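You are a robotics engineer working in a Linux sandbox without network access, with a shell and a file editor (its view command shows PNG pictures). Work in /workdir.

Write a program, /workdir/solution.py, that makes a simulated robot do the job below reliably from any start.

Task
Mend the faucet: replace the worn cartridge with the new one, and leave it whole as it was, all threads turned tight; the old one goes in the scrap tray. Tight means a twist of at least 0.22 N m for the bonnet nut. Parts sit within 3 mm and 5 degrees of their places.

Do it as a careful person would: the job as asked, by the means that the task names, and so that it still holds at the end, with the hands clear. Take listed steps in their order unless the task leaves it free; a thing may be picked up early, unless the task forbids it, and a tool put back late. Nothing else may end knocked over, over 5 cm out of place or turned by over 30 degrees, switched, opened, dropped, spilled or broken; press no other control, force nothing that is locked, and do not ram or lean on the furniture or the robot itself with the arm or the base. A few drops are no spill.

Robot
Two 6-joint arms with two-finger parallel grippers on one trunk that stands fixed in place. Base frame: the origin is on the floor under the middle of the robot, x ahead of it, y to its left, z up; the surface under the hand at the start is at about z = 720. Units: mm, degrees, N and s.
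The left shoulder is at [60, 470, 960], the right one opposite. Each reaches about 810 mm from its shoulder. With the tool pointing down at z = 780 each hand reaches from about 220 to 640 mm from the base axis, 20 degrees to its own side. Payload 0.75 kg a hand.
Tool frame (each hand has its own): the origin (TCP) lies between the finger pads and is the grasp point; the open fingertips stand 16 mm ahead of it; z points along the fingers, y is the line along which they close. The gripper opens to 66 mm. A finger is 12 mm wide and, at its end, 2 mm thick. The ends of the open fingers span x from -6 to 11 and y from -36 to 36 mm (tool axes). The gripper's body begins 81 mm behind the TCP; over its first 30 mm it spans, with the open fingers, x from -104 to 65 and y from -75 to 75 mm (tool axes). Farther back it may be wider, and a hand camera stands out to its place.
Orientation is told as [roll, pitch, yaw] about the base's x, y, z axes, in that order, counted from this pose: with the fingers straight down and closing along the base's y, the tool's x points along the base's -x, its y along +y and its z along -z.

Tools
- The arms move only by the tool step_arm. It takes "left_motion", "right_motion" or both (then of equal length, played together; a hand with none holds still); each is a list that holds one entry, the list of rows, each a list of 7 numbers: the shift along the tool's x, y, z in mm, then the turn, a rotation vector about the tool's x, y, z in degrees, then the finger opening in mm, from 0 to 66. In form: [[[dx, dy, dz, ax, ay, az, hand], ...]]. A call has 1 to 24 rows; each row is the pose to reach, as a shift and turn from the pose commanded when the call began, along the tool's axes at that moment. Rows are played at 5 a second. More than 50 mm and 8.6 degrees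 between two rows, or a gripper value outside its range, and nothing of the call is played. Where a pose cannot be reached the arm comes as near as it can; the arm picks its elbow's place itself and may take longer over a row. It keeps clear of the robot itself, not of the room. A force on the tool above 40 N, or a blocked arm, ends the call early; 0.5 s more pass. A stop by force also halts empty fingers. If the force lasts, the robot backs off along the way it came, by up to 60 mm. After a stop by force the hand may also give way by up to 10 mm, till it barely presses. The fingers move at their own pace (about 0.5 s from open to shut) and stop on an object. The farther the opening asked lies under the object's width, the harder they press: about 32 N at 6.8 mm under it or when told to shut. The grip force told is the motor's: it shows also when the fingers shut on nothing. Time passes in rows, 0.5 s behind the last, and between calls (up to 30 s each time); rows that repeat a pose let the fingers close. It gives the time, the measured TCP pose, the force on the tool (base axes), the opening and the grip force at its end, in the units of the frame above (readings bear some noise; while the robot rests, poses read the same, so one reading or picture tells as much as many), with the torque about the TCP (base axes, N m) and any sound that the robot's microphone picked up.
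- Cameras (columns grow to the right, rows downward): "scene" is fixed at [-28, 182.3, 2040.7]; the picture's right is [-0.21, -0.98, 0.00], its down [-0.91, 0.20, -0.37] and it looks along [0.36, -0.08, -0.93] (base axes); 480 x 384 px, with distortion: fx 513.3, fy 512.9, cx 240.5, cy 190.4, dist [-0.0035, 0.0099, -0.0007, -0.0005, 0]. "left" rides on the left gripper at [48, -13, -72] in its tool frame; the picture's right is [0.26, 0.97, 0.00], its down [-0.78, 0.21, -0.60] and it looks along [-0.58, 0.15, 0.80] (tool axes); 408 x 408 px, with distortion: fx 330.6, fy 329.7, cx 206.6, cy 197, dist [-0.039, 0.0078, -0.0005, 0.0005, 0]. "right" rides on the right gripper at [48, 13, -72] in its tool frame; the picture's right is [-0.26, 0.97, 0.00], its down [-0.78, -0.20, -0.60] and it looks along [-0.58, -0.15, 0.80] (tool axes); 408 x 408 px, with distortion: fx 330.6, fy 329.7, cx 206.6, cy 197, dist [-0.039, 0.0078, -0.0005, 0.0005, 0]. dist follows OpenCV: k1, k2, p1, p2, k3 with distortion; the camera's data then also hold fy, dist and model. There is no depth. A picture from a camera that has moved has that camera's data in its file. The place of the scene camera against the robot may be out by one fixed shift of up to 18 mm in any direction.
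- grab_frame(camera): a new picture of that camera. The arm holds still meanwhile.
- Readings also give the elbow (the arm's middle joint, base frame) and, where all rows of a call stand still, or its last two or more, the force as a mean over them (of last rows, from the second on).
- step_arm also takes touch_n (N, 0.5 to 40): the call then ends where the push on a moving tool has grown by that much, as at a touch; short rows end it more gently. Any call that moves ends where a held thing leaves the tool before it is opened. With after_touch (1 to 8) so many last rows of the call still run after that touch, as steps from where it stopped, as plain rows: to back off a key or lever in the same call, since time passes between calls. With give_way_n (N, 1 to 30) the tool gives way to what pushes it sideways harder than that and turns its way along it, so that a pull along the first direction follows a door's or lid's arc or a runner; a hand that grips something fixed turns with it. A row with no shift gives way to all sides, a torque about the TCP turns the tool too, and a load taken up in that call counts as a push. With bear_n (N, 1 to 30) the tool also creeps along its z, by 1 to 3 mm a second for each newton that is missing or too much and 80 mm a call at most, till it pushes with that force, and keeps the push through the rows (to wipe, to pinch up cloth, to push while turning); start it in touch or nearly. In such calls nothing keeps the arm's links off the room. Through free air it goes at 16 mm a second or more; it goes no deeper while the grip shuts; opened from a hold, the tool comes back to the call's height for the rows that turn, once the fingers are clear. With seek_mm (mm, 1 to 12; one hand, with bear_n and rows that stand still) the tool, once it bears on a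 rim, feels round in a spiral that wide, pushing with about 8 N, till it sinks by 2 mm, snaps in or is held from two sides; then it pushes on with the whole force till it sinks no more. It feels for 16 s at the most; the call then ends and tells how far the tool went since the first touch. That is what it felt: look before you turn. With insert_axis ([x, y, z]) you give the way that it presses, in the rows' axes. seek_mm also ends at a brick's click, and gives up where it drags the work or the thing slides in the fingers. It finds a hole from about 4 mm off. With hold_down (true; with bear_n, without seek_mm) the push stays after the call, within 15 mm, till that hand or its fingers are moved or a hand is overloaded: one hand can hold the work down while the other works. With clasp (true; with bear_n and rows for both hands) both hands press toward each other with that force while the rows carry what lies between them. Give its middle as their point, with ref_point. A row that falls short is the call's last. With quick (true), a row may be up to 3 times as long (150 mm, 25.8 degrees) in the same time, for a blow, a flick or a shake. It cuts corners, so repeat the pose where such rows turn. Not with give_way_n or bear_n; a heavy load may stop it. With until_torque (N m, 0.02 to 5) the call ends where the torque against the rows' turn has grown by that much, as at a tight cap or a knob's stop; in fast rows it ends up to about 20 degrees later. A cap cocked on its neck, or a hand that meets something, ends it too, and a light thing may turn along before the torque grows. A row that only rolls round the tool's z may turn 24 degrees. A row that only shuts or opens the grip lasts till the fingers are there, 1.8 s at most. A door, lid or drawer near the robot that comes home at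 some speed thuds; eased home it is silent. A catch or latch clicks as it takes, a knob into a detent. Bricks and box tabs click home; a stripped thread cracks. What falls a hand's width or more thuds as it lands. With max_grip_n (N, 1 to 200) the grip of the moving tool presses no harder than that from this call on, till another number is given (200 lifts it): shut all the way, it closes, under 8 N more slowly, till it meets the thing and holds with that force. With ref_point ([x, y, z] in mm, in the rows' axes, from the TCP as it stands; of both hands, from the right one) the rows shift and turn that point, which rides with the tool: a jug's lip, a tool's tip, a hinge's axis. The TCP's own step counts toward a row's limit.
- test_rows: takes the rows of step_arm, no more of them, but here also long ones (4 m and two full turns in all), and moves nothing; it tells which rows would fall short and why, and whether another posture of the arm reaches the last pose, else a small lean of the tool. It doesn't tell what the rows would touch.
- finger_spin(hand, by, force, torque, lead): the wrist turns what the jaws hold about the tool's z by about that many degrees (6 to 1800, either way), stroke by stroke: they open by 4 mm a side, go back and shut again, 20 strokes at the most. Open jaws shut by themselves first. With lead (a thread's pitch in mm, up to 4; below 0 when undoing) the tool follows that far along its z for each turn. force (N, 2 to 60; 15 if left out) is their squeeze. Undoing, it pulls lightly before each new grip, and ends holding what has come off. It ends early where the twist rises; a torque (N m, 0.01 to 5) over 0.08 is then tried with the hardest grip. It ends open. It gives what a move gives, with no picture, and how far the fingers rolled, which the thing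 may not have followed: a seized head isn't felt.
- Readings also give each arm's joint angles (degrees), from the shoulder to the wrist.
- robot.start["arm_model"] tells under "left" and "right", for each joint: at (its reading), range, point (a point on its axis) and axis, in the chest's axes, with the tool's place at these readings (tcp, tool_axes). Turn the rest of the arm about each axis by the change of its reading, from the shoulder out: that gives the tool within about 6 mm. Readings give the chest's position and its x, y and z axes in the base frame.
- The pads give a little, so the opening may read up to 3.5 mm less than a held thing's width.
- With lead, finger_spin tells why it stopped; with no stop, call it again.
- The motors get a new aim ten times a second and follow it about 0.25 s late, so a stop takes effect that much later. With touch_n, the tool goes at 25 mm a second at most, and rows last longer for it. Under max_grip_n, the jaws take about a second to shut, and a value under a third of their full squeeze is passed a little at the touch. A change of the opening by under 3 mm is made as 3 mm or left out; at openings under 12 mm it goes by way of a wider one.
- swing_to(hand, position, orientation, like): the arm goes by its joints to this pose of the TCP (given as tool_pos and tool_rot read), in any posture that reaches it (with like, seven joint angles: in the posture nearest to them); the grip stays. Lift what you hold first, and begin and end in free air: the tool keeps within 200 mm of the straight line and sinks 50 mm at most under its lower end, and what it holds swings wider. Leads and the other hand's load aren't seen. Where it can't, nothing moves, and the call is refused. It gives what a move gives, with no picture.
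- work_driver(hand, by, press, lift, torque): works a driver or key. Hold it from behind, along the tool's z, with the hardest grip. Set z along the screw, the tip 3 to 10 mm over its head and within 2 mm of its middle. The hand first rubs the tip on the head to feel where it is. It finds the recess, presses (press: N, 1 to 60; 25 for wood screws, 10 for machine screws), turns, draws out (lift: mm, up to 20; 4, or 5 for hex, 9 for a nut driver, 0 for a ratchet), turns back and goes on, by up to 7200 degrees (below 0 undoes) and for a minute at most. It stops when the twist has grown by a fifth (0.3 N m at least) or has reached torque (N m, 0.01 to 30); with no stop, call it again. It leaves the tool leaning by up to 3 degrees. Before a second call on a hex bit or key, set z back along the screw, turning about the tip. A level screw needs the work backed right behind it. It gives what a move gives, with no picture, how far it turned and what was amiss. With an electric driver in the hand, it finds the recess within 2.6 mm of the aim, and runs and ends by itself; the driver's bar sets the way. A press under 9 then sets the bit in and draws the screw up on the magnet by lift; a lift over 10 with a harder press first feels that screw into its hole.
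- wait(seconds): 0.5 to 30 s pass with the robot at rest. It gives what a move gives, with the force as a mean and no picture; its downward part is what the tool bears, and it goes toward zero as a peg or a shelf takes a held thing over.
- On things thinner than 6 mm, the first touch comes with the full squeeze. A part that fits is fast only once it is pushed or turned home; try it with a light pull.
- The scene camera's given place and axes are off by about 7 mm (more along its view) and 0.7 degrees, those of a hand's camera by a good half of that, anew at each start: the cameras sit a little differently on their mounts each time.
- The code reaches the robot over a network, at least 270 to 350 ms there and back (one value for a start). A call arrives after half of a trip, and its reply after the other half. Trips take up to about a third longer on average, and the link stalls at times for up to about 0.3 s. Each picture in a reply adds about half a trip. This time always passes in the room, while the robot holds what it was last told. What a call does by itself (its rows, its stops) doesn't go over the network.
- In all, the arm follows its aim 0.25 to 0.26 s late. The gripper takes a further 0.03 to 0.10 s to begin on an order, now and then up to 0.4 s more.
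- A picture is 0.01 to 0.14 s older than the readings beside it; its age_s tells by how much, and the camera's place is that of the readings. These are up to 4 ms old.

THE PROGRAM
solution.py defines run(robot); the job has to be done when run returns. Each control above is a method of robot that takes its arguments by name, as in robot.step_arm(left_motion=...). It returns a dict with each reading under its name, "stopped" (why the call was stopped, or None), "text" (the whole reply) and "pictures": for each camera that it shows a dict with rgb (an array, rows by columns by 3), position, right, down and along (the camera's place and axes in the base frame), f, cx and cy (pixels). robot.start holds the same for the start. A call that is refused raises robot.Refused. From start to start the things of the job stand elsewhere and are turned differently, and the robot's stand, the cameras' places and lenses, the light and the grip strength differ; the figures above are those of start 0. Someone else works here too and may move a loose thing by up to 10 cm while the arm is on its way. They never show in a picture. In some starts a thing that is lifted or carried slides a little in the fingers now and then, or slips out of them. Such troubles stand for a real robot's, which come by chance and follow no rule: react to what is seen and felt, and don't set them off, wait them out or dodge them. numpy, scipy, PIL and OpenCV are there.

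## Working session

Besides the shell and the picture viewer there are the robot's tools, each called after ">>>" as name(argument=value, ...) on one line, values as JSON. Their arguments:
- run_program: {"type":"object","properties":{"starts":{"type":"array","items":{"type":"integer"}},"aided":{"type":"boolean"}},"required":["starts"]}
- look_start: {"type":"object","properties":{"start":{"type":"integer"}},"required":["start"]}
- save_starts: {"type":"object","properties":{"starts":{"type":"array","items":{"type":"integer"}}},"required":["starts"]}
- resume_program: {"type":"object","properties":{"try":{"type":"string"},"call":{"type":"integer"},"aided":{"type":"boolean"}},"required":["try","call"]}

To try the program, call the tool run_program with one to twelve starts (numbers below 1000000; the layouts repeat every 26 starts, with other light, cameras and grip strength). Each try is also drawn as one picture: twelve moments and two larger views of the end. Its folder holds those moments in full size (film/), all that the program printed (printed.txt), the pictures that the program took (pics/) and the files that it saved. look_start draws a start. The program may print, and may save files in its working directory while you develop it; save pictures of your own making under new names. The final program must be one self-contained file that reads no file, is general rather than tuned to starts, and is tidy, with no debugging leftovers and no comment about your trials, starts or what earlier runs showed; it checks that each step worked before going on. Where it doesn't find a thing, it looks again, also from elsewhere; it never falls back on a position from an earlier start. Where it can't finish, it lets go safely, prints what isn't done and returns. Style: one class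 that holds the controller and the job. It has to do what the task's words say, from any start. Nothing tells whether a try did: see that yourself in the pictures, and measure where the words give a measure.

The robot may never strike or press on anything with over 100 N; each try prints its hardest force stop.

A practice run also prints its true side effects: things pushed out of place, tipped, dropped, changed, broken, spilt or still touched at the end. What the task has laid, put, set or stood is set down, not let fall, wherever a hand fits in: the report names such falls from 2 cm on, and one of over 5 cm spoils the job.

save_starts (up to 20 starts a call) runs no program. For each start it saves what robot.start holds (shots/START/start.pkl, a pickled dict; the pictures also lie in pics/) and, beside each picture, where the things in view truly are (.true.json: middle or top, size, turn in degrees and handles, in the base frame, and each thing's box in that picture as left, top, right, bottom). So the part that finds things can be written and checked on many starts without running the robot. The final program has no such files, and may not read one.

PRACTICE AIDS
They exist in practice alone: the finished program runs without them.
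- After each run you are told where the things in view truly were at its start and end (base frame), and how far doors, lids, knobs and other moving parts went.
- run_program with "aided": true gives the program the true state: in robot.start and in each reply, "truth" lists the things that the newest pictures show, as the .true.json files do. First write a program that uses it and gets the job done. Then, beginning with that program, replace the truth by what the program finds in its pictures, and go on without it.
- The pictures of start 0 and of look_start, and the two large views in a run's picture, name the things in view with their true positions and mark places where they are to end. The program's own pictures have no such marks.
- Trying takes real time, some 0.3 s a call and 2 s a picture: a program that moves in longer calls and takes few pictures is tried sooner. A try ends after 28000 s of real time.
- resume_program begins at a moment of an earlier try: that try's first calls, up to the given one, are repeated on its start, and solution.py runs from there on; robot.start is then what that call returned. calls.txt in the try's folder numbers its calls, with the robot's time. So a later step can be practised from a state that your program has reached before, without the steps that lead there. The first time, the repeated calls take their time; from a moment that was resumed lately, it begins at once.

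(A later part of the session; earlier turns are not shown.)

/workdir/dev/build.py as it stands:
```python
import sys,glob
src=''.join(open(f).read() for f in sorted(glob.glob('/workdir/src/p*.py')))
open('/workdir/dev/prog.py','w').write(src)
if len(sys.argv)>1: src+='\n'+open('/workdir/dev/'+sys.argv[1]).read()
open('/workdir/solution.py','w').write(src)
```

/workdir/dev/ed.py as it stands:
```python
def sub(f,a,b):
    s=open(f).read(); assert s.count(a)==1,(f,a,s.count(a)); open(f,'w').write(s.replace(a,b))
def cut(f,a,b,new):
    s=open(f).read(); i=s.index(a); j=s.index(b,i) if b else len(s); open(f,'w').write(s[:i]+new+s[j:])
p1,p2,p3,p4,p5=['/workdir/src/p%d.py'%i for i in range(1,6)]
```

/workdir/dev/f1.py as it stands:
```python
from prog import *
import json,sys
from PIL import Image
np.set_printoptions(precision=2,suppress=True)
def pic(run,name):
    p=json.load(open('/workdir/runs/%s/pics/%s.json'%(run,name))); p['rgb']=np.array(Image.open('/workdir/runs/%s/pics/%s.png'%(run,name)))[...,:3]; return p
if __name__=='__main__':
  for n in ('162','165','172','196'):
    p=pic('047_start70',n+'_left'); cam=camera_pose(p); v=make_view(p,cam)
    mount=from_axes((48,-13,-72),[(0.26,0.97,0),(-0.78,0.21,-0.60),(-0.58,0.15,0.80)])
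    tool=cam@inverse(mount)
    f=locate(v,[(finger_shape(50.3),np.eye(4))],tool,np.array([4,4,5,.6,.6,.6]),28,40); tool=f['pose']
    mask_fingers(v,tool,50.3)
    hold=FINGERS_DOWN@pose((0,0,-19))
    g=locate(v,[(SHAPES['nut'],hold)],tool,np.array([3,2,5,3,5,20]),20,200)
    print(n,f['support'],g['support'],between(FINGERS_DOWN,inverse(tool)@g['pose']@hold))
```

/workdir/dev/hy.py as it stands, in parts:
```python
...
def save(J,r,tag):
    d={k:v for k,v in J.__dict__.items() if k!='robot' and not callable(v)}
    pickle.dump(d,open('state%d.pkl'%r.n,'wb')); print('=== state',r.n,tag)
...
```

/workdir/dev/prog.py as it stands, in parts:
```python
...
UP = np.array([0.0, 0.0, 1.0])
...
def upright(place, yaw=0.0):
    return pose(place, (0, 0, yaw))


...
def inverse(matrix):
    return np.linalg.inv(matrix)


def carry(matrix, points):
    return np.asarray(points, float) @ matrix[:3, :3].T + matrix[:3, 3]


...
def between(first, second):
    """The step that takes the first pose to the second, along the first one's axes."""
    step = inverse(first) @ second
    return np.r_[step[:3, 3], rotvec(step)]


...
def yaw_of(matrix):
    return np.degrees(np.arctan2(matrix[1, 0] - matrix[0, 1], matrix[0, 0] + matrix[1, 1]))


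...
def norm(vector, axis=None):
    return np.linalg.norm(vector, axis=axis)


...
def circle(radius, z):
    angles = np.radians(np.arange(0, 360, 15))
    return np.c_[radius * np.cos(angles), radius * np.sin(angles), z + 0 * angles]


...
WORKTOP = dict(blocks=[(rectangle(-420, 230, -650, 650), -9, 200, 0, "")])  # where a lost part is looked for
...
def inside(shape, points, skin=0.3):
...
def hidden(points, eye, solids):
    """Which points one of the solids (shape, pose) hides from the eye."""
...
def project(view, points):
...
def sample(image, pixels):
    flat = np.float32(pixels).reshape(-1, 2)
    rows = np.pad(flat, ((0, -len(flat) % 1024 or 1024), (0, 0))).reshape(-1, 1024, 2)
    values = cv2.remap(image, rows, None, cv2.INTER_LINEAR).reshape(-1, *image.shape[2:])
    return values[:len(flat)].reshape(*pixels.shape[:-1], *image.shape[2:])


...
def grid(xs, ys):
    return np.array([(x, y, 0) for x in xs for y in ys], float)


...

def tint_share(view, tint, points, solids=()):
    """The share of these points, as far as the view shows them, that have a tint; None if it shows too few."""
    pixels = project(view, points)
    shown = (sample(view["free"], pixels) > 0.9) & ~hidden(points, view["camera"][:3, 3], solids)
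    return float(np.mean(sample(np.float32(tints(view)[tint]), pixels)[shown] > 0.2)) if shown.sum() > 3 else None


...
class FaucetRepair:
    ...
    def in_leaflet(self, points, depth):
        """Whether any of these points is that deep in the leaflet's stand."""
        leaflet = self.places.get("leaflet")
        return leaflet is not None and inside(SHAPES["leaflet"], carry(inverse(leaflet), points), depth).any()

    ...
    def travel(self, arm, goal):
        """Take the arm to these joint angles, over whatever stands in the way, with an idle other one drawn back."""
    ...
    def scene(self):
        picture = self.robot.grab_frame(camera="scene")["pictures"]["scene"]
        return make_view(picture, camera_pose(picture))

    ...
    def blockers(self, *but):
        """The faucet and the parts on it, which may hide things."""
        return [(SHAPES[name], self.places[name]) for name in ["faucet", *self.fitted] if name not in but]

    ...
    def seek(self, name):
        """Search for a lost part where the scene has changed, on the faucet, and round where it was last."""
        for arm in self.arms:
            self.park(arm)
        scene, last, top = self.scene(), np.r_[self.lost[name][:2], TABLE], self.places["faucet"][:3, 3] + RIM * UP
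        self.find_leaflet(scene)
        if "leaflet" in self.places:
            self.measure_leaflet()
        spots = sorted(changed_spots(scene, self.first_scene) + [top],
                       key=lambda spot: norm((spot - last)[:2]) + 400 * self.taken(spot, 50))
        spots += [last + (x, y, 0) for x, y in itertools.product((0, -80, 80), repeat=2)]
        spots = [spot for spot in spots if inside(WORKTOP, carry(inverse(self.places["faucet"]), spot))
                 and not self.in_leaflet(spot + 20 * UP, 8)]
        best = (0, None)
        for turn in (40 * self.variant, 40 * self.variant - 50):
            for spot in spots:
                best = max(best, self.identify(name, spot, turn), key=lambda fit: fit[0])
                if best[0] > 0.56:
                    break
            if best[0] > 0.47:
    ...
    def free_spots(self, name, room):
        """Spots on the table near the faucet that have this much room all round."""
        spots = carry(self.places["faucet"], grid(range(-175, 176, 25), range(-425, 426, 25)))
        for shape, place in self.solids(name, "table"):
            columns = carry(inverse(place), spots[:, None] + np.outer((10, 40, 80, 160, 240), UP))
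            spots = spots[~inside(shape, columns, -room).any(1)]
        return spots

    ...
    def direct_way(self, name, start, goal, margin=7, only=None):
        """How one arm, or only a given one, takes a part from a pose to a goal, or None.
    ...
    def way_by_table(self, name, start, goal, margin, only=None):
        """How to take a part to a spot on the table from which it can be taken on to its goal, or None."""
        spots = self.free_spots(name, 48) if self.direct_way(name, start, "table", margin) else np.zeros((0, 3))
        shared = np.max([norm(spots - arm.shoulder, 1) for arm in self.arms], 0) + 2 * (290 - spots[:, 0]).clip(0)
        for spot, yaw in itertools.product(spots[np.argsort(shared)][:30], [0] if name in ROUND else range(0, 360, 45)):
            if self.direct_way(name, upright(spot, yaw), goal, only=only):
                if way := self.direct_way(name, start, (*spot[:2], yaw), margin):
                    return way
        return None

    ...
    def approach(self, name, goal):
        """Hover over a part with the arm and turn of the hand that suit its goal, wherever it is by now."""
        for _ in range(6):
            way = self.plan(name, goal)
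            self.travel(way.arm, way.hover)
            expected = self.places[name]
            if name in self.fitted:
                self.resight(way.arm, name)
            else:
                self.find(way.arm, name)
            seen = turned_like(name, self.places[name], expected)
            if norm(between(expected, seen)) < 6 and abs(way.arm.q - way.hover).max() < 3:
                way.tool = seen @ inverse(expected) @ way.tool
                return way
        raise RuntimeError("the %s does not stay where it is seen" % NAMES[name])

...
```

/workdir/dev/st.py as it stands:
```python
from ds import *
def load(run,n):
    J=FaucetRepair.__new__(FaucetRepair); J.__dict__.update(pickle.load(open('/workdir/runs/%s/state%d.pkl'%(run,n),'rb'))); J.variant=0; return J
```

```bash
cd /workdir/dev; python build.py; cmp ../solution.py valid_v4.py && echo same; for s in 57 71; do echo == $s; grep -v "bear\|nip_up\|>>" ../runs/052_start$s/trace.txt | tail -22 | cut -c1-170; done
```

```text
same
== 57
 413-414 t963 check_hold r w 9.0 hold [ -1.48  -0.02 -69.20   0.58  -0.00 179.77] | est-true [-7.12 -2.03 -2.33] yaw 59/60 tilt 0/0
 418-419 t976 check_hold r w 9.0 hold [ -1.61   0.01 -69.22   0.80  -0.03 179.87] | est-true [-5.47 -1.40 -1.40] yaw 180/-180 tilt 0/0
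 419-427 t987 enter r 
 442-442 t1006 gauge  new -0.1 | est-true [-4.96 -0.95 -1.20] yaw 179/-180 tilt 0/1
=== state 442 ('nut', 'faucet')
 442-442 plan RAISES neither arm can bring the bonnet nut to the faucet
Mishap: neither arm can bring the bonnet nut to the faucet
 442-444 t1040 free_hands  
=== state 444 seek
 450-456 t1074 identify  nut at [ 462.00  200.00  720.00] score 0.88 | est-true [-0.15 -1.75  1.20] yaw 11/72 tilt 0/0
 444-456 t1074 seek  nut True ['new']
=== state 456 ('nut', 'faucet')
 456-456 plan RAISES neither arm can bring the bonnet nut to the faucet
Mishap: neither arm can bring the bonnet nut to the faucet
 456-458 t1108 free_hands  
=== state 458 seek
 464-470 t1143 identify  nut at [ 462.00  200.00  720.00] score 0.86 | est-true [-0.23 -1.92  0.93] yaw 12/72 tilt 0/0
 458-470 t1143 seek  nut True ['new']
=== state 470 ('nut', 'faucet')
 470-470 plan RAISES neither arm can bring the bonnet nut to the faucet
Mishap: neither arm can bring the bonnet nut to the faucet
=== state 470 ('end',)
== 71
 555-565 t1455 seek  nut True ['new']
=== state 565 ('nut', 'faucet')
 565-565 t1455 plan  ('nut', 'faucet') left tool [ 228.37   56.06  740.83] tilt 34 -> [ 285.54    1.88    0.00]
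 569-570 t1484 sight l nut False | est-true [ 3.95  4.41  1.74] yaw 81/21 tilt 0/0
 573-574 t1495 sight l nut True | est-true [ 4.74  4.91  1.24] yaw 81/21 tilt 0/0
 574-574 t1495 plan  ('nut', 'faucet') left tool [ 229.16   56.56  740.33] tilt 34 -> [ 285.54    1.88    0.00]
 577-578 t1517 sight l nut False | est-true [ 4.74  4.91  1.24] yaw 81/21 tilt 0/0
 581-582 t1528 sight l nut True | est-true [ 4.90  5.13  1.22] yaw 82/21 tilt 0/0
 582-582 t1528 plan  ('nut', 'faucet') left tool [ 229.33   56.78  740.31] tilt 34 -> [ 285.54    1.88    0.00]
 585-586 t1550 sight l nut False | est-true [ 4.90  5.13  1.22] yaw 82/21 tilt 0/0
 589-590 t1562 sight l nut True | est-true [ 4.79  5.02  1.25] yaw 81/21 tilt 0/0
 590-590 t1562 plan  ('nut', 'faucet') left tool [ 229.21   56.68  740.34] tilt 34 -> [ 285.54    1.88    0.00]
 593-594 t1585 sight l nut False | est-true [ 4.79  5.02  1.25] yaw 81/21 tilt 0/0
 597-598 t1596 sight l nut True | est-true [ 4.99  5.04  1.28] yaw 81/21 tilt 0/0
 598-598 t1596 plan  ('nut', 'faucet') left tool [ 229.42   56.70  740.37] tilt 34 -> [ 285.54    1.88    0.00]
 601-602 t1619 sight l nut False | est-true [ 4.99  5.04  1.28] yaw 81/21 tilt 0/0
 605-606 t1630 sight l nut True | est-true [ 4.77  5.03  1.26] yaw 81/21 tilt 0/0
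 606-606 t1630 plan  ('nut', 'faucet') left tool [ 229.20   56.69  740.36] tilt 34 -> [ 285.54    1.88    0.00]
 609-610 t1652 sight l nut False | est-true [ 4.77  5.03  1.26] yaw 81/21 tilt 0/0
 613-614 t1663 sight l nut True | est-true [ 4.77  5.15  1.35] yaw 81/21 tilt 0/0
Mishap: the bonnet nut does not stay where it is seen
=== state 614 ('end',)
```

```bash
cd /workdir/dev; cat > f3.py <<'E'
from st import *
J=load('052_start57',442)
print({k:(np.int32(v[:3,3]),round(yaw_of(v))) for k,v in J.places.items()},J.main.hand)
for room in (48,40,32):
    spots=J.free_spots('nut',room)
    shared = np.max([norm(spots - arm.shoulder, 1) for arm in J.arms], 0) + 2 * (290 - spots[:, 0]).clip(0)
    o=np.argsort(shared)[:30]
    print(room,len(spots))
    for s in spots[o]:
        a=J.direct_way('nut',upright(s),'faucet'); t=J.direct_way('nut',upright(s),'table',only=J.main)
        b=(a or t) and J.direct_way('nut',J.places['nut'],(*s[:2],0),7)
        print(np.int32(s[:2]),int(bool(a)),int(bool(t)),int(bool(b)),end='; ')
    print()
print(J.direct_way('nut',J.places['nut'],'table'))
print(J.direct_way('nut',J.places['nut'],'hand'))
E
time python f3.py
```

```text
{'table': (array([   0,    0,  720], dtype=int32), 0), 'trunk': (array([ 0,  0,  0], dtype=int32), 0), 'faucet': (array([414, -50, 720], dtype=int32), 179), 'lever': (array([ 490, -202,  720], dtype=int32), -149), 'leaflet': (array([683, -69, 720], dtype=int32), 8), 'wall': (array([412, -49, 720], dtype=int32), -179), 'tray': (array([ 402, -340,  720], dtype=int32), 87), 'dome': (array([ 563, -351,  718], dtype=int32), -167), 'nut': (array([ 468,  198,  720], dtype=int32), 72), 'worn': (array([ 409, -339,  722], dtype=int32), -161), 'new': (array([414, -50, 814], dtype=int32), 179)} right
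48 282
[ 264    0] 0 0 0; [264 -24] 0 0 0; [ 265   25] 0 0 0; [ 265   50] 0 0 0; [ 239    0] 0 0 0; [264 -49] 0 0 0; [ 290  100] 0 0 0; [239 -24] 0 1 0; [ 265   75] 0 0 0; [ 240   25] 0 0 0; [264 -74] 0 0 0; [ 291  125] 0 0 0; [ 240   50] 0 0 0; [ 265  100] 0 0 0; [239 -49] 0 1 0; [264 -99] 0 1 0; [ 291  150] 0 0 0; [ 316  149] 0 0 0; [ 240   75] 0 0 0; [ 341  149] 0 0 0; [ 266  125] 0 0 0; [239 -74] 0 1 0; [ 263 -124] 0 1 0; [ 440   98] 0 0 0; [ 291  175] 0 0 0; [564  -2] 0 0 0; [ 416  124] 0 0 0; [ 316  174] 0 0 0; [ 465   98] 0 0 0; [ 240  100] 0 0 0; 
40 336
[ 289    0] 0 0 0; [289 -24] 1 1 0; [ 290   25] 0 0 0; [ 264    0] 0 0 0; [ 290   50] 0 0 0; [289 -49] 1 1 1; [314 -49] 0 1 0; [264 -24] 0 0 0; [ 265   25] 0 0 0; [ 290   75] 0 0 0; [289 -74] 1 1 1; [ 265   50] 0 0 0; [ 239    0] 0 0 0; [264 -49] 0 0 0; [ 290  100] 0 0 0; [289 -99] 0 1 0; [239 -24] 0 1 0; [ 265   75] 0 0 0; [ 240   25] 0 0 0; [264 -74] 0 0 0; [ 291  125] 0 0 0; [ 288 -124] 1 1 0; [ 240   50] 0 0 0; [ 265  100] 0 0 0; [239 -49] 0 1 0; [264 -99] 0 1 0; [ 291  150] 0 0 0; [ 288 -149] 1 1 0; [ 440   73] 0 0 0; [ 316  149] 0 0 0; 
32 353
[ 289    0] 0 0 0; [289 -24] 1 1 0; [ 290   25] 0 0 0; [ 264    0] 0 0 0; [ 290   50] 0 0 0; [289 -49] 1 1 1; [314 -49] 0 1 0; [264 -24] 0 0 0; [ 265   25] 0 0 0; [ 290   75] 0 0 0; [289 -74] 1 1 1; [ 315   75] 0 0 0; [ 265   50] 0 0 0; [ 239    0] 0 0 0; [264 -49] 0 0 0; [ 290  100] 0 0 0; [289 -99] 0 1 0; [239 -24] 0 1 0; [ 265   75] 0 0 0; [ 240   25] 0 0 0; [264 -74] 0 0 0; [ 291  125] 0 0 0; [ 288 -124] 1 1 0; [ 316  124] 0 0 0; [ 415   74] 0 0 0; [ 240   50] 0 0 0; [ 265  100] 0 0 0; [239 -49] 0 1 0; [264 -99] 0 1 0; [ 291  150] 0 0 0; 
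namespace(arm=namespace(hand='left', axes=array([[ 0.00,  0.00, -1.00],
       [ 0.88,  0.47,  0.00],
       [ 0.88,  0.47,  0.00],
       [-0.45,  0.85, -0.29],
       [ 0.88,  0.47, -0.00],
       [ 0.01, -0.01,  1.00]]), points=array([[   60.10,   469.90,   911.90],
       [   60.10,   469.90,   960.00],
       [  154.20,   292.40,  1190.60],
       [  243.80,   123.30,  1248.80],
       [  288.60,    38.80,  1277.80],
       [  287.70,    40.10,  1173.10]]), shoulder=array([  60.10,  469.90,  960.00]), zero=array([  62.08,   29.83,   43.28,    0.06,  107.76,   61.91]), limits=array([[-175.00, -104.00,    2.00, -175.00, -105.00, -175.00],
       [ 175.00,   70.00,  178.00,  175.00,  126.00,  175.00]]), home=array([[  -1.00,    0.00,   -0.01,  287.10],
       [   0.00,    1.00,    0.01,   41.40],
       [   0.01,    0.01,   -1.00, 1078.10],
       [   0.00,    0.00,    0.00,    1.00]]), mount=array([[  0.26,  -0.78,  -0.58,  48.68],
       [  0.97,   0.20,   0.15, -13.11],
       [ -0.00,  -0.60,   0.80, -71.93],
       [  0.00,   0.00,   0.00,   1.00]]), error=array([ 1.79,  0.32, -0.56, -2.58, -1.71, -2.16, -4.43,  3.36, -1.14,  0.14, -0.11, -0.01,  1.93,  2.91,  0.13, -0.17,  0.28,  0.28]), sightings=[(None, array([[ 0.25,  0.97, -0.01, -2.25],
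       [-0.78,  0.20, -0.60, -5.78],
       [-0.58,  0.16,  0.80, 87.61],
       [ 0.00,  0.00,  0.00,  1.00]]), array([[ 2.87,  0.00,  0.00,  0.00,  0.00,  0.00],
       [ 0.04,  2.78,  0.00,  0.00,  0.00,  0.00],
       [ 0.92, -0.09,  1.68,  0.00,  0.00,  0.00],
       [-0.17, -0.57,  0.34,  2.08,  0.00,  0.00],
       [-0.47, -0.08,  0.39, -0.29,  1.85,  0.00],
       [-0.00, -1.15,  0.23, -1.65,  0.18,  4.00]])), (array([57.40, 21.19, 76.31, -0.60, 62.74,  1.91]), array([[ -0.72,  -0.70,  -0.03,   9.20],
       [ -0.38,   0.35,   0.85, -75.88],
       [ -0.59,   0.62,  -0.52, 248.05],
       [  0.00,   0.00,   0.00,   1.00]]), array([[ 1.75,  0.00,  0.00,  0.00,  0.00,  0.00],
       [ 1.53,  2.37,  0.00,  0.00,  0.00,  0.00],
       [-1.30,  1.27,  2.17,  0.00,  0.00,  0.00],
       [ 0.02, -0.24, -0.32,  5.40,  0.00,  0.00],
       [-0.06,  0.05, -0.43, -0.58,  5.14,  0.00],
       [-0.08,  0.28,  0.24,  0.02, -1.28,  2.94]])), (None, array([[ 0.25,  0.97, -0.01, -2.26],
       [-0.77,  0.20, -0.60, -5.80],
       [-0.58,  0.16,  0.80, 87.67],
       [ 0.00,  0.00,  0.00,  1.00]]), array([[ 2.89,  0.00,  0.00,  0.00,  0.00,  0.00],
       [-0.06,  2.86,  0.00,  0.00,  0.00,  0.00],
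       [ 0.92,  0.05,  1.69,  0.00,  0.00,  0.00],
       [-0.17, -0.34,  0.24,  2.22,  0.00,  0.00],
       [-0.50, -0.01,  0.53, -0.03,  1.95,  0.00],
       [-0.08, -1.15,  0.27, -1.59,  0.13,  4.05]])), (array([ 57.19,  34.02,  58.73,   1.88,  69.22,  75.62]), array([[  0.46,  -0.82,  -0.33,  -4.93],
       [ -0.58,  -0.56,   0.59, -58.20],
       [ -0.67,  -0.08,  -0.74, 212.53],
       [  0.00,   0.00,   0.00,   1.00]]), array([[ 1.94,  0.00,  0.00,  0.00,  0.00,  0.00],
       [ 0.34,  3.06,  0.00,  0.00,  0.00,  0.00],
       [-1.58,  0.42,  1.84,  0.00,  0.00,  0.00],
       [ 0.13, -0.30, -0.09,  5.64,  0.00,  0.00],
       [ 0.49,  0.07, -0.53, -0.65,  4.27,  0.00],
       [ 0.03,  0.24, -0.07, -2.24, -1.11,  3.79]])), (None, array([[ 0.25,  0.97, -0.01, -2.24],
       [-0.77,  0.20, -0.60, -5.80],
       [-0.58,  0.16,  0.80, 87.65],
       [ 0.00,  0.00,  0.00,  1.00]]), array([[ 2.89,  0.00,  0.00,  0.00,  0.00,  0.00],
       [-0.10,  2.85,  0.00,  0.00,  0.00,  0.00],
       [ 0.93,  0.10,  1.68,  0.00,  0.00,  0.00],
       [-0.18, -0.43,  0.18,  2.12,  0.00,  0.00],
       [-0.45, -0.04,  0.47, -0.14,  1.89,  0.00],
       [-0.09, -1.14,  0.30, -1.55,  0.11,  4.03]])), (array([ 50.54,  30.45,  65.52,   3.87,  65.89, -71.50]), array([[ -0.91,   0.30,   0.29,  -4.08],
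       [  0.42,   0.56,   0.72, -58.62],
       [  0.06,   0.77,  -0.63, 215.70],
       [  0.00,   0.00,   0.00,   1.00]]), array([[ 3.11,  0.00,  0.00,  0.00,  0.00,  0.00],
       [ 0.25,  2.06,  0.00,  0.00,  0.00,  0.00],
       [-0.10,  1.45,  2.10,  0.00,  0.00,  0.00],
       [-0.01, -0.53, -0.73,  4.14,  0.00,  0.00],
       [ 0.06, -0.06, -0.04, -0.09,  6.36,  0.00],
       [-0.16,  0.14,  0.40, -0.30, -0.20,  2.87]])), (None, array([[ 0.26,  0.97, -0.01, -2.22],
       [-0.77,  0.20, -0.60, -5.76],
       [-0.58,  0.16,  0.80, 87.62],
       [ 0.00,  0.00,  0.00,  1.00]]), array([[ 2.89,  0.00,  0.00,  0.00,  0.00,  0.00],
       [-0.04,  2.84,  0.00,  0.00,  0.00,  0.00],
       [ 0.89,  0.07,  1.63,  0.00,  0.00,  0.00],
       [-0.21, -0.30,  0.31,  2.27,  0.00,  0.00],
       [-0.48,  0.07,  0.55,  0.06,  1.94,  0.00],
       [-0.05, -1.21,  0.31, -1.51,  0.16,  3.85]])), (array([ 54.72,  20.92,  93.93,   1.79,  32.22,   3.49]), array([[ -0.67,  -0.73,  -0.14,  -2.18],
       [ -0.33,   0.13,   0.94, -53.67],
       [ -0.67,   0.67,  -0.32, 191.99],
       [  0.00,   0.00,   0.00,   1.00]]), array([[ 1.96,  0.00,  0.00,  0.00,  0.00,  0.00],
       [ 1.47,  2.31,  0.00,  0.00,  0.00,  0.00],
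       [-0.86,  0.92,  2.75,  0.00,  0.00,  0.00],
       [-0.18, -0.06, -0.21,  5.35,  0.00, -0.00],
       [ 0.19,  0.22, -0.35,  0.27,  4.55,  0.00],
       [ 0.31,  0.11,  0.07,  1.90, -3.14,  1.67]]))], q=array([ -7.47, -29.59, 117.73,   2.70,  93.63,  -3.42]), aim=array([[  -1.00,   -0.07,   -0.01,  256.81],
       [  -0.07,    1.00,   -0.05,  486.68],
       [   0.02,   -0.05,   -1.00, 1063.17],
       [   0.00,    0.00,    0.00,    1.00]]), anchored=np.True_, trim=array([ 0.00,  0.00,  0.00,  0.00,  0.00,  0.00]), opening=66.0, width=65.8, held=None, hold=array([[ 1.00, -0.01, -0.01,  0.42],
       [-0.01, -1.00, -0.00,  0.04],
       [-0.01,  0.00, -1.00, 69.65],
       [ 0.00,  0.00,  0.00,  1.00]]), gripped=9.0, push=-0.2, twist=-0.01), tool=array([[ -1.00,   0.01,   0.00, 468.59],
       [  0.01,   1.00,   0.00, 198.17],
       [  0.00,   0.00,  -1.00, 741.77],
       [  0.00,   0.00,   0.00,   1.00]]), width=51, opening=66.0, hover=array([ 31.86,  40.25,  81.47,   2.82,  60.29,  35.09]), goal='table')
None
real	4m10.908s
user	4m10.614s
sys	0m0.114s
```

```bash
cd /workdir/dev; grep "identify\|seek" ../runs/052_start54/trace.txt | tail -32 | cut -c1-130 | awk 'NR<=16'; python - <<'E'
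from PIL import Image
import glob
im=Image.new('RGB',(1440,1152//2*1+192))
for i,s in enumerate((54,69,74)):
    f=sorted(glob.glob('/workdir/runs/052_start%d/pics/*scene.png'%s))[-1]
    im.paste(Image.open(f),(480*i,0))
f=sorted(glob.glob('/workdir/runs/052_start71/pics/*left.png'))[-2:]
for i,x in enumerate(f): im.paste(Image.open(x).resize((384,384)),(400*i,384))
im.save('/workdir/dev/s.png')
E
```

```text
 354-356 t1156 identify  worn at [ 462.00 -240.00  720.00] score 0.19 | est-true [-218.05 -574.67   26.17] yaw 2/-84 tilt 10/90
 356-359 t1168 identify  worn at [ 504.89  140.34  720.00] score 0.00 | est-true [-192.86 -212.03   35.51] yaw 83/-84 tilt 152/90
 359-361 t1174 identify  worn at [ 504.89   60.34  720.00] score 0.18 | est-true [-179.94 -341.78    6.25] yaw -155/-84 tilt 120/9
 361-366 t1193 identify  worn at [ 504.89  220.34  720.00] score 0.24 | est-true [-178.88 -169.96   41.10] yaw -50/-84 tilt 88/90
 366-371 t1214 identify  worn at [ 424.89  140.34  720.00] score 0.26 | est-true [-231.51 -194.73   53.86] yaw 172/-84 tilt 143/90
 371-375 t1231 identify  worn at [ 424.89   60.34  720.00] score 0.17 | est-true [-250.91 -333.64   63.13] yaw 117/-84 tilt 124/90
 375-379 t1253 identify  worn at [ 424.89  220.34  720.00] score 0.25 | est-true [-245.11 -166.21   57.32] yaw 39/-84 tilt 2/90
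 379-381 t1266 identify  worn at [ 584.89  140.34  720.00] score -0.00 | est-true [-110.50 -212.56   33.30] yaw -59/-84 tilt 25/90
 381-398 t1326 identify  worn at [ 584.89   60.34  720.00] score 0.22 | est-true [ -96.59 -358.90   43.45] yaw 92/-84 tilt 111/90
 398-402 t1341 identify  worn at [ 584.89  220.34  720.00] score 0.20 | est-true [ -74.84 -129.54   79.49] yaw 143/-84 tilt 128/90
 402-408 t1365 identify  worn at [ 516.37  145.31  849.00] score 0.35 | est-true [-185.69 -195.87  141.01] yaw 21/-84 tilt 12/90
 408-410 t1374 identify  worn at [ 570.00   20.00  720.00] score 0.09 | est-true [-119.38 -327.52   21.87] yaw 32/-84 tilt 1/90
 410-413 t1385 identify  worn at [ 394.00    4.00  720.00] score 0.08 | est-true [-236.16 -363.70    9.38] yaw 87/-84 tilt 144/90
 413-419 t1406 identify  worn at [538.00 -76.00 720.00] score 0.26 | est-true [-157.55 -462.81   10.63] yaw 147/-84 tilt 155/90
 419-421 t1412 identify  worn at [486.00 -88.00 720.00] score 0.21 | est-true [-175.50 -459.94   31.45] yaw -142/-84 tilt 148/90
 421-423 t1418 identify  worn at [602.00 -76.00 720.00] score 0.10 | est-true [ -88.66 -472.16   -2.45] yaw 170/-84 tilt 91/90
```

View /workdir/dev/s.png

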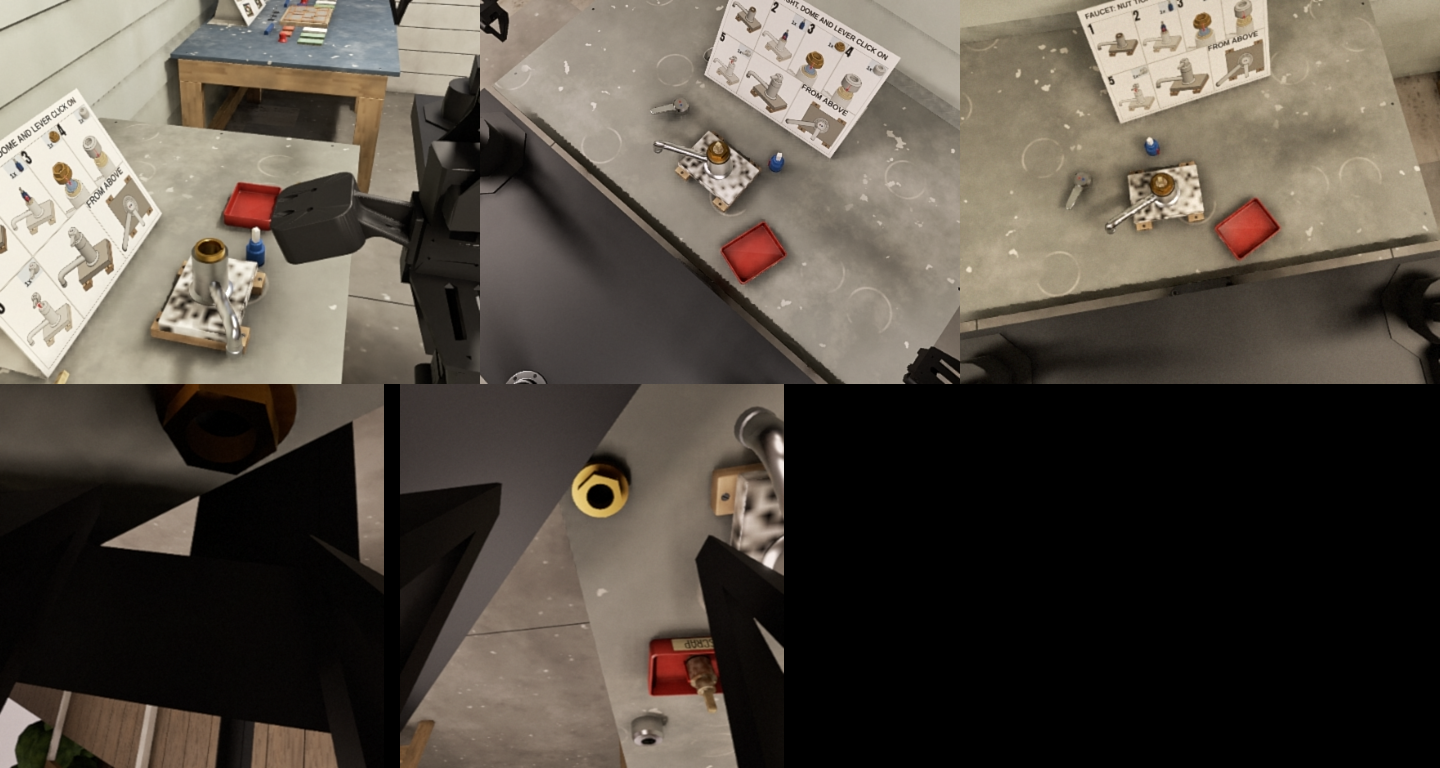

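```bash
cd /workdir/dev; cat > /tmp/e.py <<'E'
from ed import *
sub(p1,'''def tint_share(view''','''def unseen(view, spots, blockers):
    """Which spots on the table a view doesn't show all round: out of the picture, or behind a dark arm or a solid."""
    light = sample(view["colour"].max(2), project(view, spots[:, None] + circle(40, 15)))
    return ((light < 0.45).mean(1) > 0.2) | hidden(spots + 15 * UP, view["camera"][:3, 3], blockers)


def tint_share(view''')
sub(p4,'''        """Search for a lost part where the scene has changed, on the faucet, and round where it was last."""''',
'''        """Search for a lost part where the scene has changed, on the faucet, round its last place, and out of view."""''')
sub(p4,'''        spots += [last + (x, y, 0) for x, y in itertools.product((0, -80, 80), repeat=2)]
''','''        around = last + sorted(grid(range(-240, 241, 80), range(-240, 241, 80)), key=norm)
        spots += list(around[(norm(around - last, 1) < 120) | unseen(scene, around, self.blockers())])
''')
sub(p4,'''        spots = self.free_spots(name, 48) if self.direct_way(name, start, "table", margin) else np.zeros((0, 3))
''','''        if not self.direct_way(name, start, "table", margin):
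            return None
        spots = self.free_spots(name, 48 if margin > 2 else 38)
''')
sub(p5,'''            if norm(between(expected, seen)) < 6 and abs(way.arm.q - way.hover).max() < 3:
''','''            if norm(between(expected, seen)) < 6:
                if abs(way.arm.q - way.hover).max() > 3:
                    self.travel(way.arm, way.hover)
''')
E
PYTHONPATH=.:$PYTHONPATH python /tmp/e.py; python build.py; awk 'length>120{print FILENAME":"FNR":"length}' ../src/p*.py; for s in 54 57 71; do grep "=== state" ../runs/052_start$s/trace.txt | tail -9 | tr '\n' ';'; echo; done; cat > f4.py <<'E'
from st import *
from f1 import pic
import os
for run in sorted(glob.glob('/workdir/runs/052_start*')):
    r=os.path.basename(run); n=int(sorted(glob.glob(run+'/state*.pkl'),key=lambda f:int(f.split('state')[-1][:-4]))[1].split('state')[-1][:-4]); J=load(r,n)
    last=J.places['faucet'][:3,3]; around = last + sorted(grid(range(-240, 241, 80), range(-240, 241, 80)), key=norm)
    u=unseen(J.first_scene,around,J.blockers())&(norm(around-last,1)>120)
    ok=np.array([bool(inside(WORKTOP, carry(inverse(J.places["faucet"]), s))) and not J.in_leaflet(s+20*UP,8) for s in around])
    print(r,(u&ok).sum(),np.int32(around[u&ok][:,:2]).tolist())
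E
python f4.py
```

```text
=== state 27 ('lever', 'table');=== state 48 seek;=== state 116 ('lever', 'table');=== state 158 ('dome', 'table');=== state 190 ('nut', 'table');=== state 236 seek;=== state 255 ('nut', 'table');=== state 297 ('worn', 'tray');=== state 323 seek;
=== state 371 ('new', 'faucet');=== state 387 seek;=== state 405 ('new', 'faucet');=== state 442 ('nut', 'faucet');=== state 444 seek;=== state 456 ('nut', 'faucet');=== state 458 seek;=== state 470 ('nut', 'faucet');=== state 470 ('end',);
=== state 392 ('nut', 'faucet');=== state 419 ('nut', 'faucet');=== state 427 seek;=== state 445 ('nut', 'faucet');=== state 495 seek;=== state 505 ('nut', 'faucet');=== state 555 seek;=== state 565 ('nut', 'faucet');=== state 614 ('end',);
052_start54 14 [[516, 305], [436, -14], [436, 305], [596, 305], [356, -14], [356, 305], [516, 385], [436, -94], [436, 385], [596, 385], [356, -94], [356, 385], [676, 385], [756, 385]]
052_start57 0 []
052_start62 8 [[242, 213], [242, -26], [162, 133], [162, 53], [162, 213], [322, -106], [162, 293], [162, 373]]
052_start66 0 []
052_start69 5 [[251, 45], [251, -34], [251, 125], [251, -114], [251, -194]]
052_start71 6 [[246, -32], [166, 127], [166, 47], [166, 207], [166, 287], [166, 367]]
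052_start74 7 [[247, 37], [247, -42], [247, 117], [247, -122], [247, 197], [247, -202], [247, 277]]
052_start75 0 []
```

```bash
cd /workdir; ls; ls dev | head -80; cat dev/resume.txt; wc -l solution.py; diff solution.py dev/valid_v4.py
```

```text
dev
pics
runs
shots
solution.py
src
start0
v
__pycache__
a1.py
a10.py
a11.py
a12.py
a13.py
a14.py
a2.py
a3.py
a4.py
a5.py
a6.py
a7.py
a8.py
a9.py
ba.py
ba4.pkl
build.py
c4.py
d1.py
d10.py
d11.py
d12.py
d13.py
d2.py
d3.py
d4.py
d5.py
d6.py
d7.py
d8.py
d9.py
ds.py
e1.py
e10.py
e11.py
e12.py
e2.py
e3.py
e4.py
e5.py
e6.py
e7.py
e8.py
e9.py
ed.py
ef.py
f1.py
f2.py
f3.py
f4.py
g1.npy
g1.py
g2.py
hx.py
hy.py
kin.py
lg.py
lib0.py
lost.pkl
prog.py
resume.txt
s.png
s1.png
scenes.pkl
sh.py
sl.py
sm.py
src_v4
st.py
sv.py
t1.py
t2.py
t3.py
t4.py
t5.py
t6.py
t7.py
t8.py
tp.py
042_start10 50
042_start18 51
042_start6 90
1960 solution.py
573,578d572
< def unseen(view, spots, blockers):
<     """Which spots on the table a view doesn't show all round: out of the picture, or behind a dark arm or a solid."""
<     light = sample(view["colour"].max(2), project(view, spots[:, None] + circle(40, 15)))
<     return ((light < 0.45).mean(1) > 0.2) | hidden(spots + 15 * UP, view["camera"][:3, 3], blockers)
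< 
< 
1435c1429
<         """Search for a lost part where the scene has changed, on the faucet, round its last place, and out of view."""
---
>         """Search for a lost part where the scene has changed, on the faucet, and round where it was last."""
1444,1445c1438
<         around = last + sorted(grid(range(-240, 241, 80), range(-240, 241, 80)), key=norm)
<         spots += list(around[(norm(around - last, 1) < 120) | unseen(scene, around, self.blockers())])
---
>         spots += [last + (x, y, 0) for x, y in itertools.product((0, -80, 80), repeat=2)]
1618,1620c1611
<         if not self.direct_way(name, start, "table", margin):
<             return None
<         spots = self.free_spots(name, 48 if margin > 2 else 38)
---
>         spots = self.free_spots(name, 48) if self.direct_way(name, start, "table", margin) else np.zeros((0, 3))
1680,1682c1671
<             if norm(between(expected, seen)) < 6:
<                 if abs(way.arm.q - way.hover).max() > 3:
<                     self.travel(way.arm, way.hover)
---
>             if norm(between(expected, seen)) < 6 and abs(way.arm.q - way.hover).max() < 3:
```

```bash
cd /workdir/dev; export PYTHONPATH=.:$PYTHONPATH; cat x4r.py; printf '052_start54 323\n052_start57 442\n052_start71 565\n' > resume.txt; cp ../solution.py cand_v5.py; python build.py x4r.py; ls ../runs | tail -12
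```

```text
exec(open('/workdir/dev/hy.py').read())
def run(robot):
    import builtins
    out=open('trace.txt','w'); P=builtins.print
    def pr(*a,**k):
        k.pop('file',None); P(*a,file=out,flush=True,**k); s=str(a[0]) if a else ''
        if s.startswith(('Mishap','Not done','The faucet','JUMP','Trace')): P('[%d]'%globals().get('SPY',SimpleNamespace(n=0)).n,*[str(x)[:150] for x in a])
    globals()['print']=pr
    J,r,resumed=begin(robot); globals()['SPY']=r; r.arms=J.arms
    trace(J,r,'bear draw grip check_hold sight gauge plan enter sweep nip_up press_home free_hands identify seek hand_over'.split()); record(J,r)
    persist=J.persist; bring=J.bring; J.done=getattr(J,'done',0); skip=[J.done]
    def b(*a):
        save(J,r,a)
        try: return bring(*a)
        except (RuntimeError,robot.Refused): raise
        except Exception: pr('Trace',traceback.format_exc()[-150:]); P(traceback.format_exc(),file=out); raise
    def p(step,*a):
        if resumed and step==J.survey: return True
        if a and skip[0]: skip[0]-=1; return True
        o=persist(step,*a); J.done+=bool(a); return o
    J.persist=p; J.bring=b
    if resumed: globals()["STEPS"]=STEPS[:J.done+1]
    J.work()
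    pickle.dump(r.log,open('log.pkl','wb')); pickle.dump(r.views,open('views.pkl','wb'))
051_start84
051_start85
051_start86
051_start87
052_start54
052_start57
052_start62
052_start66
052_start69
052_start71
052_start74
052_start75
```

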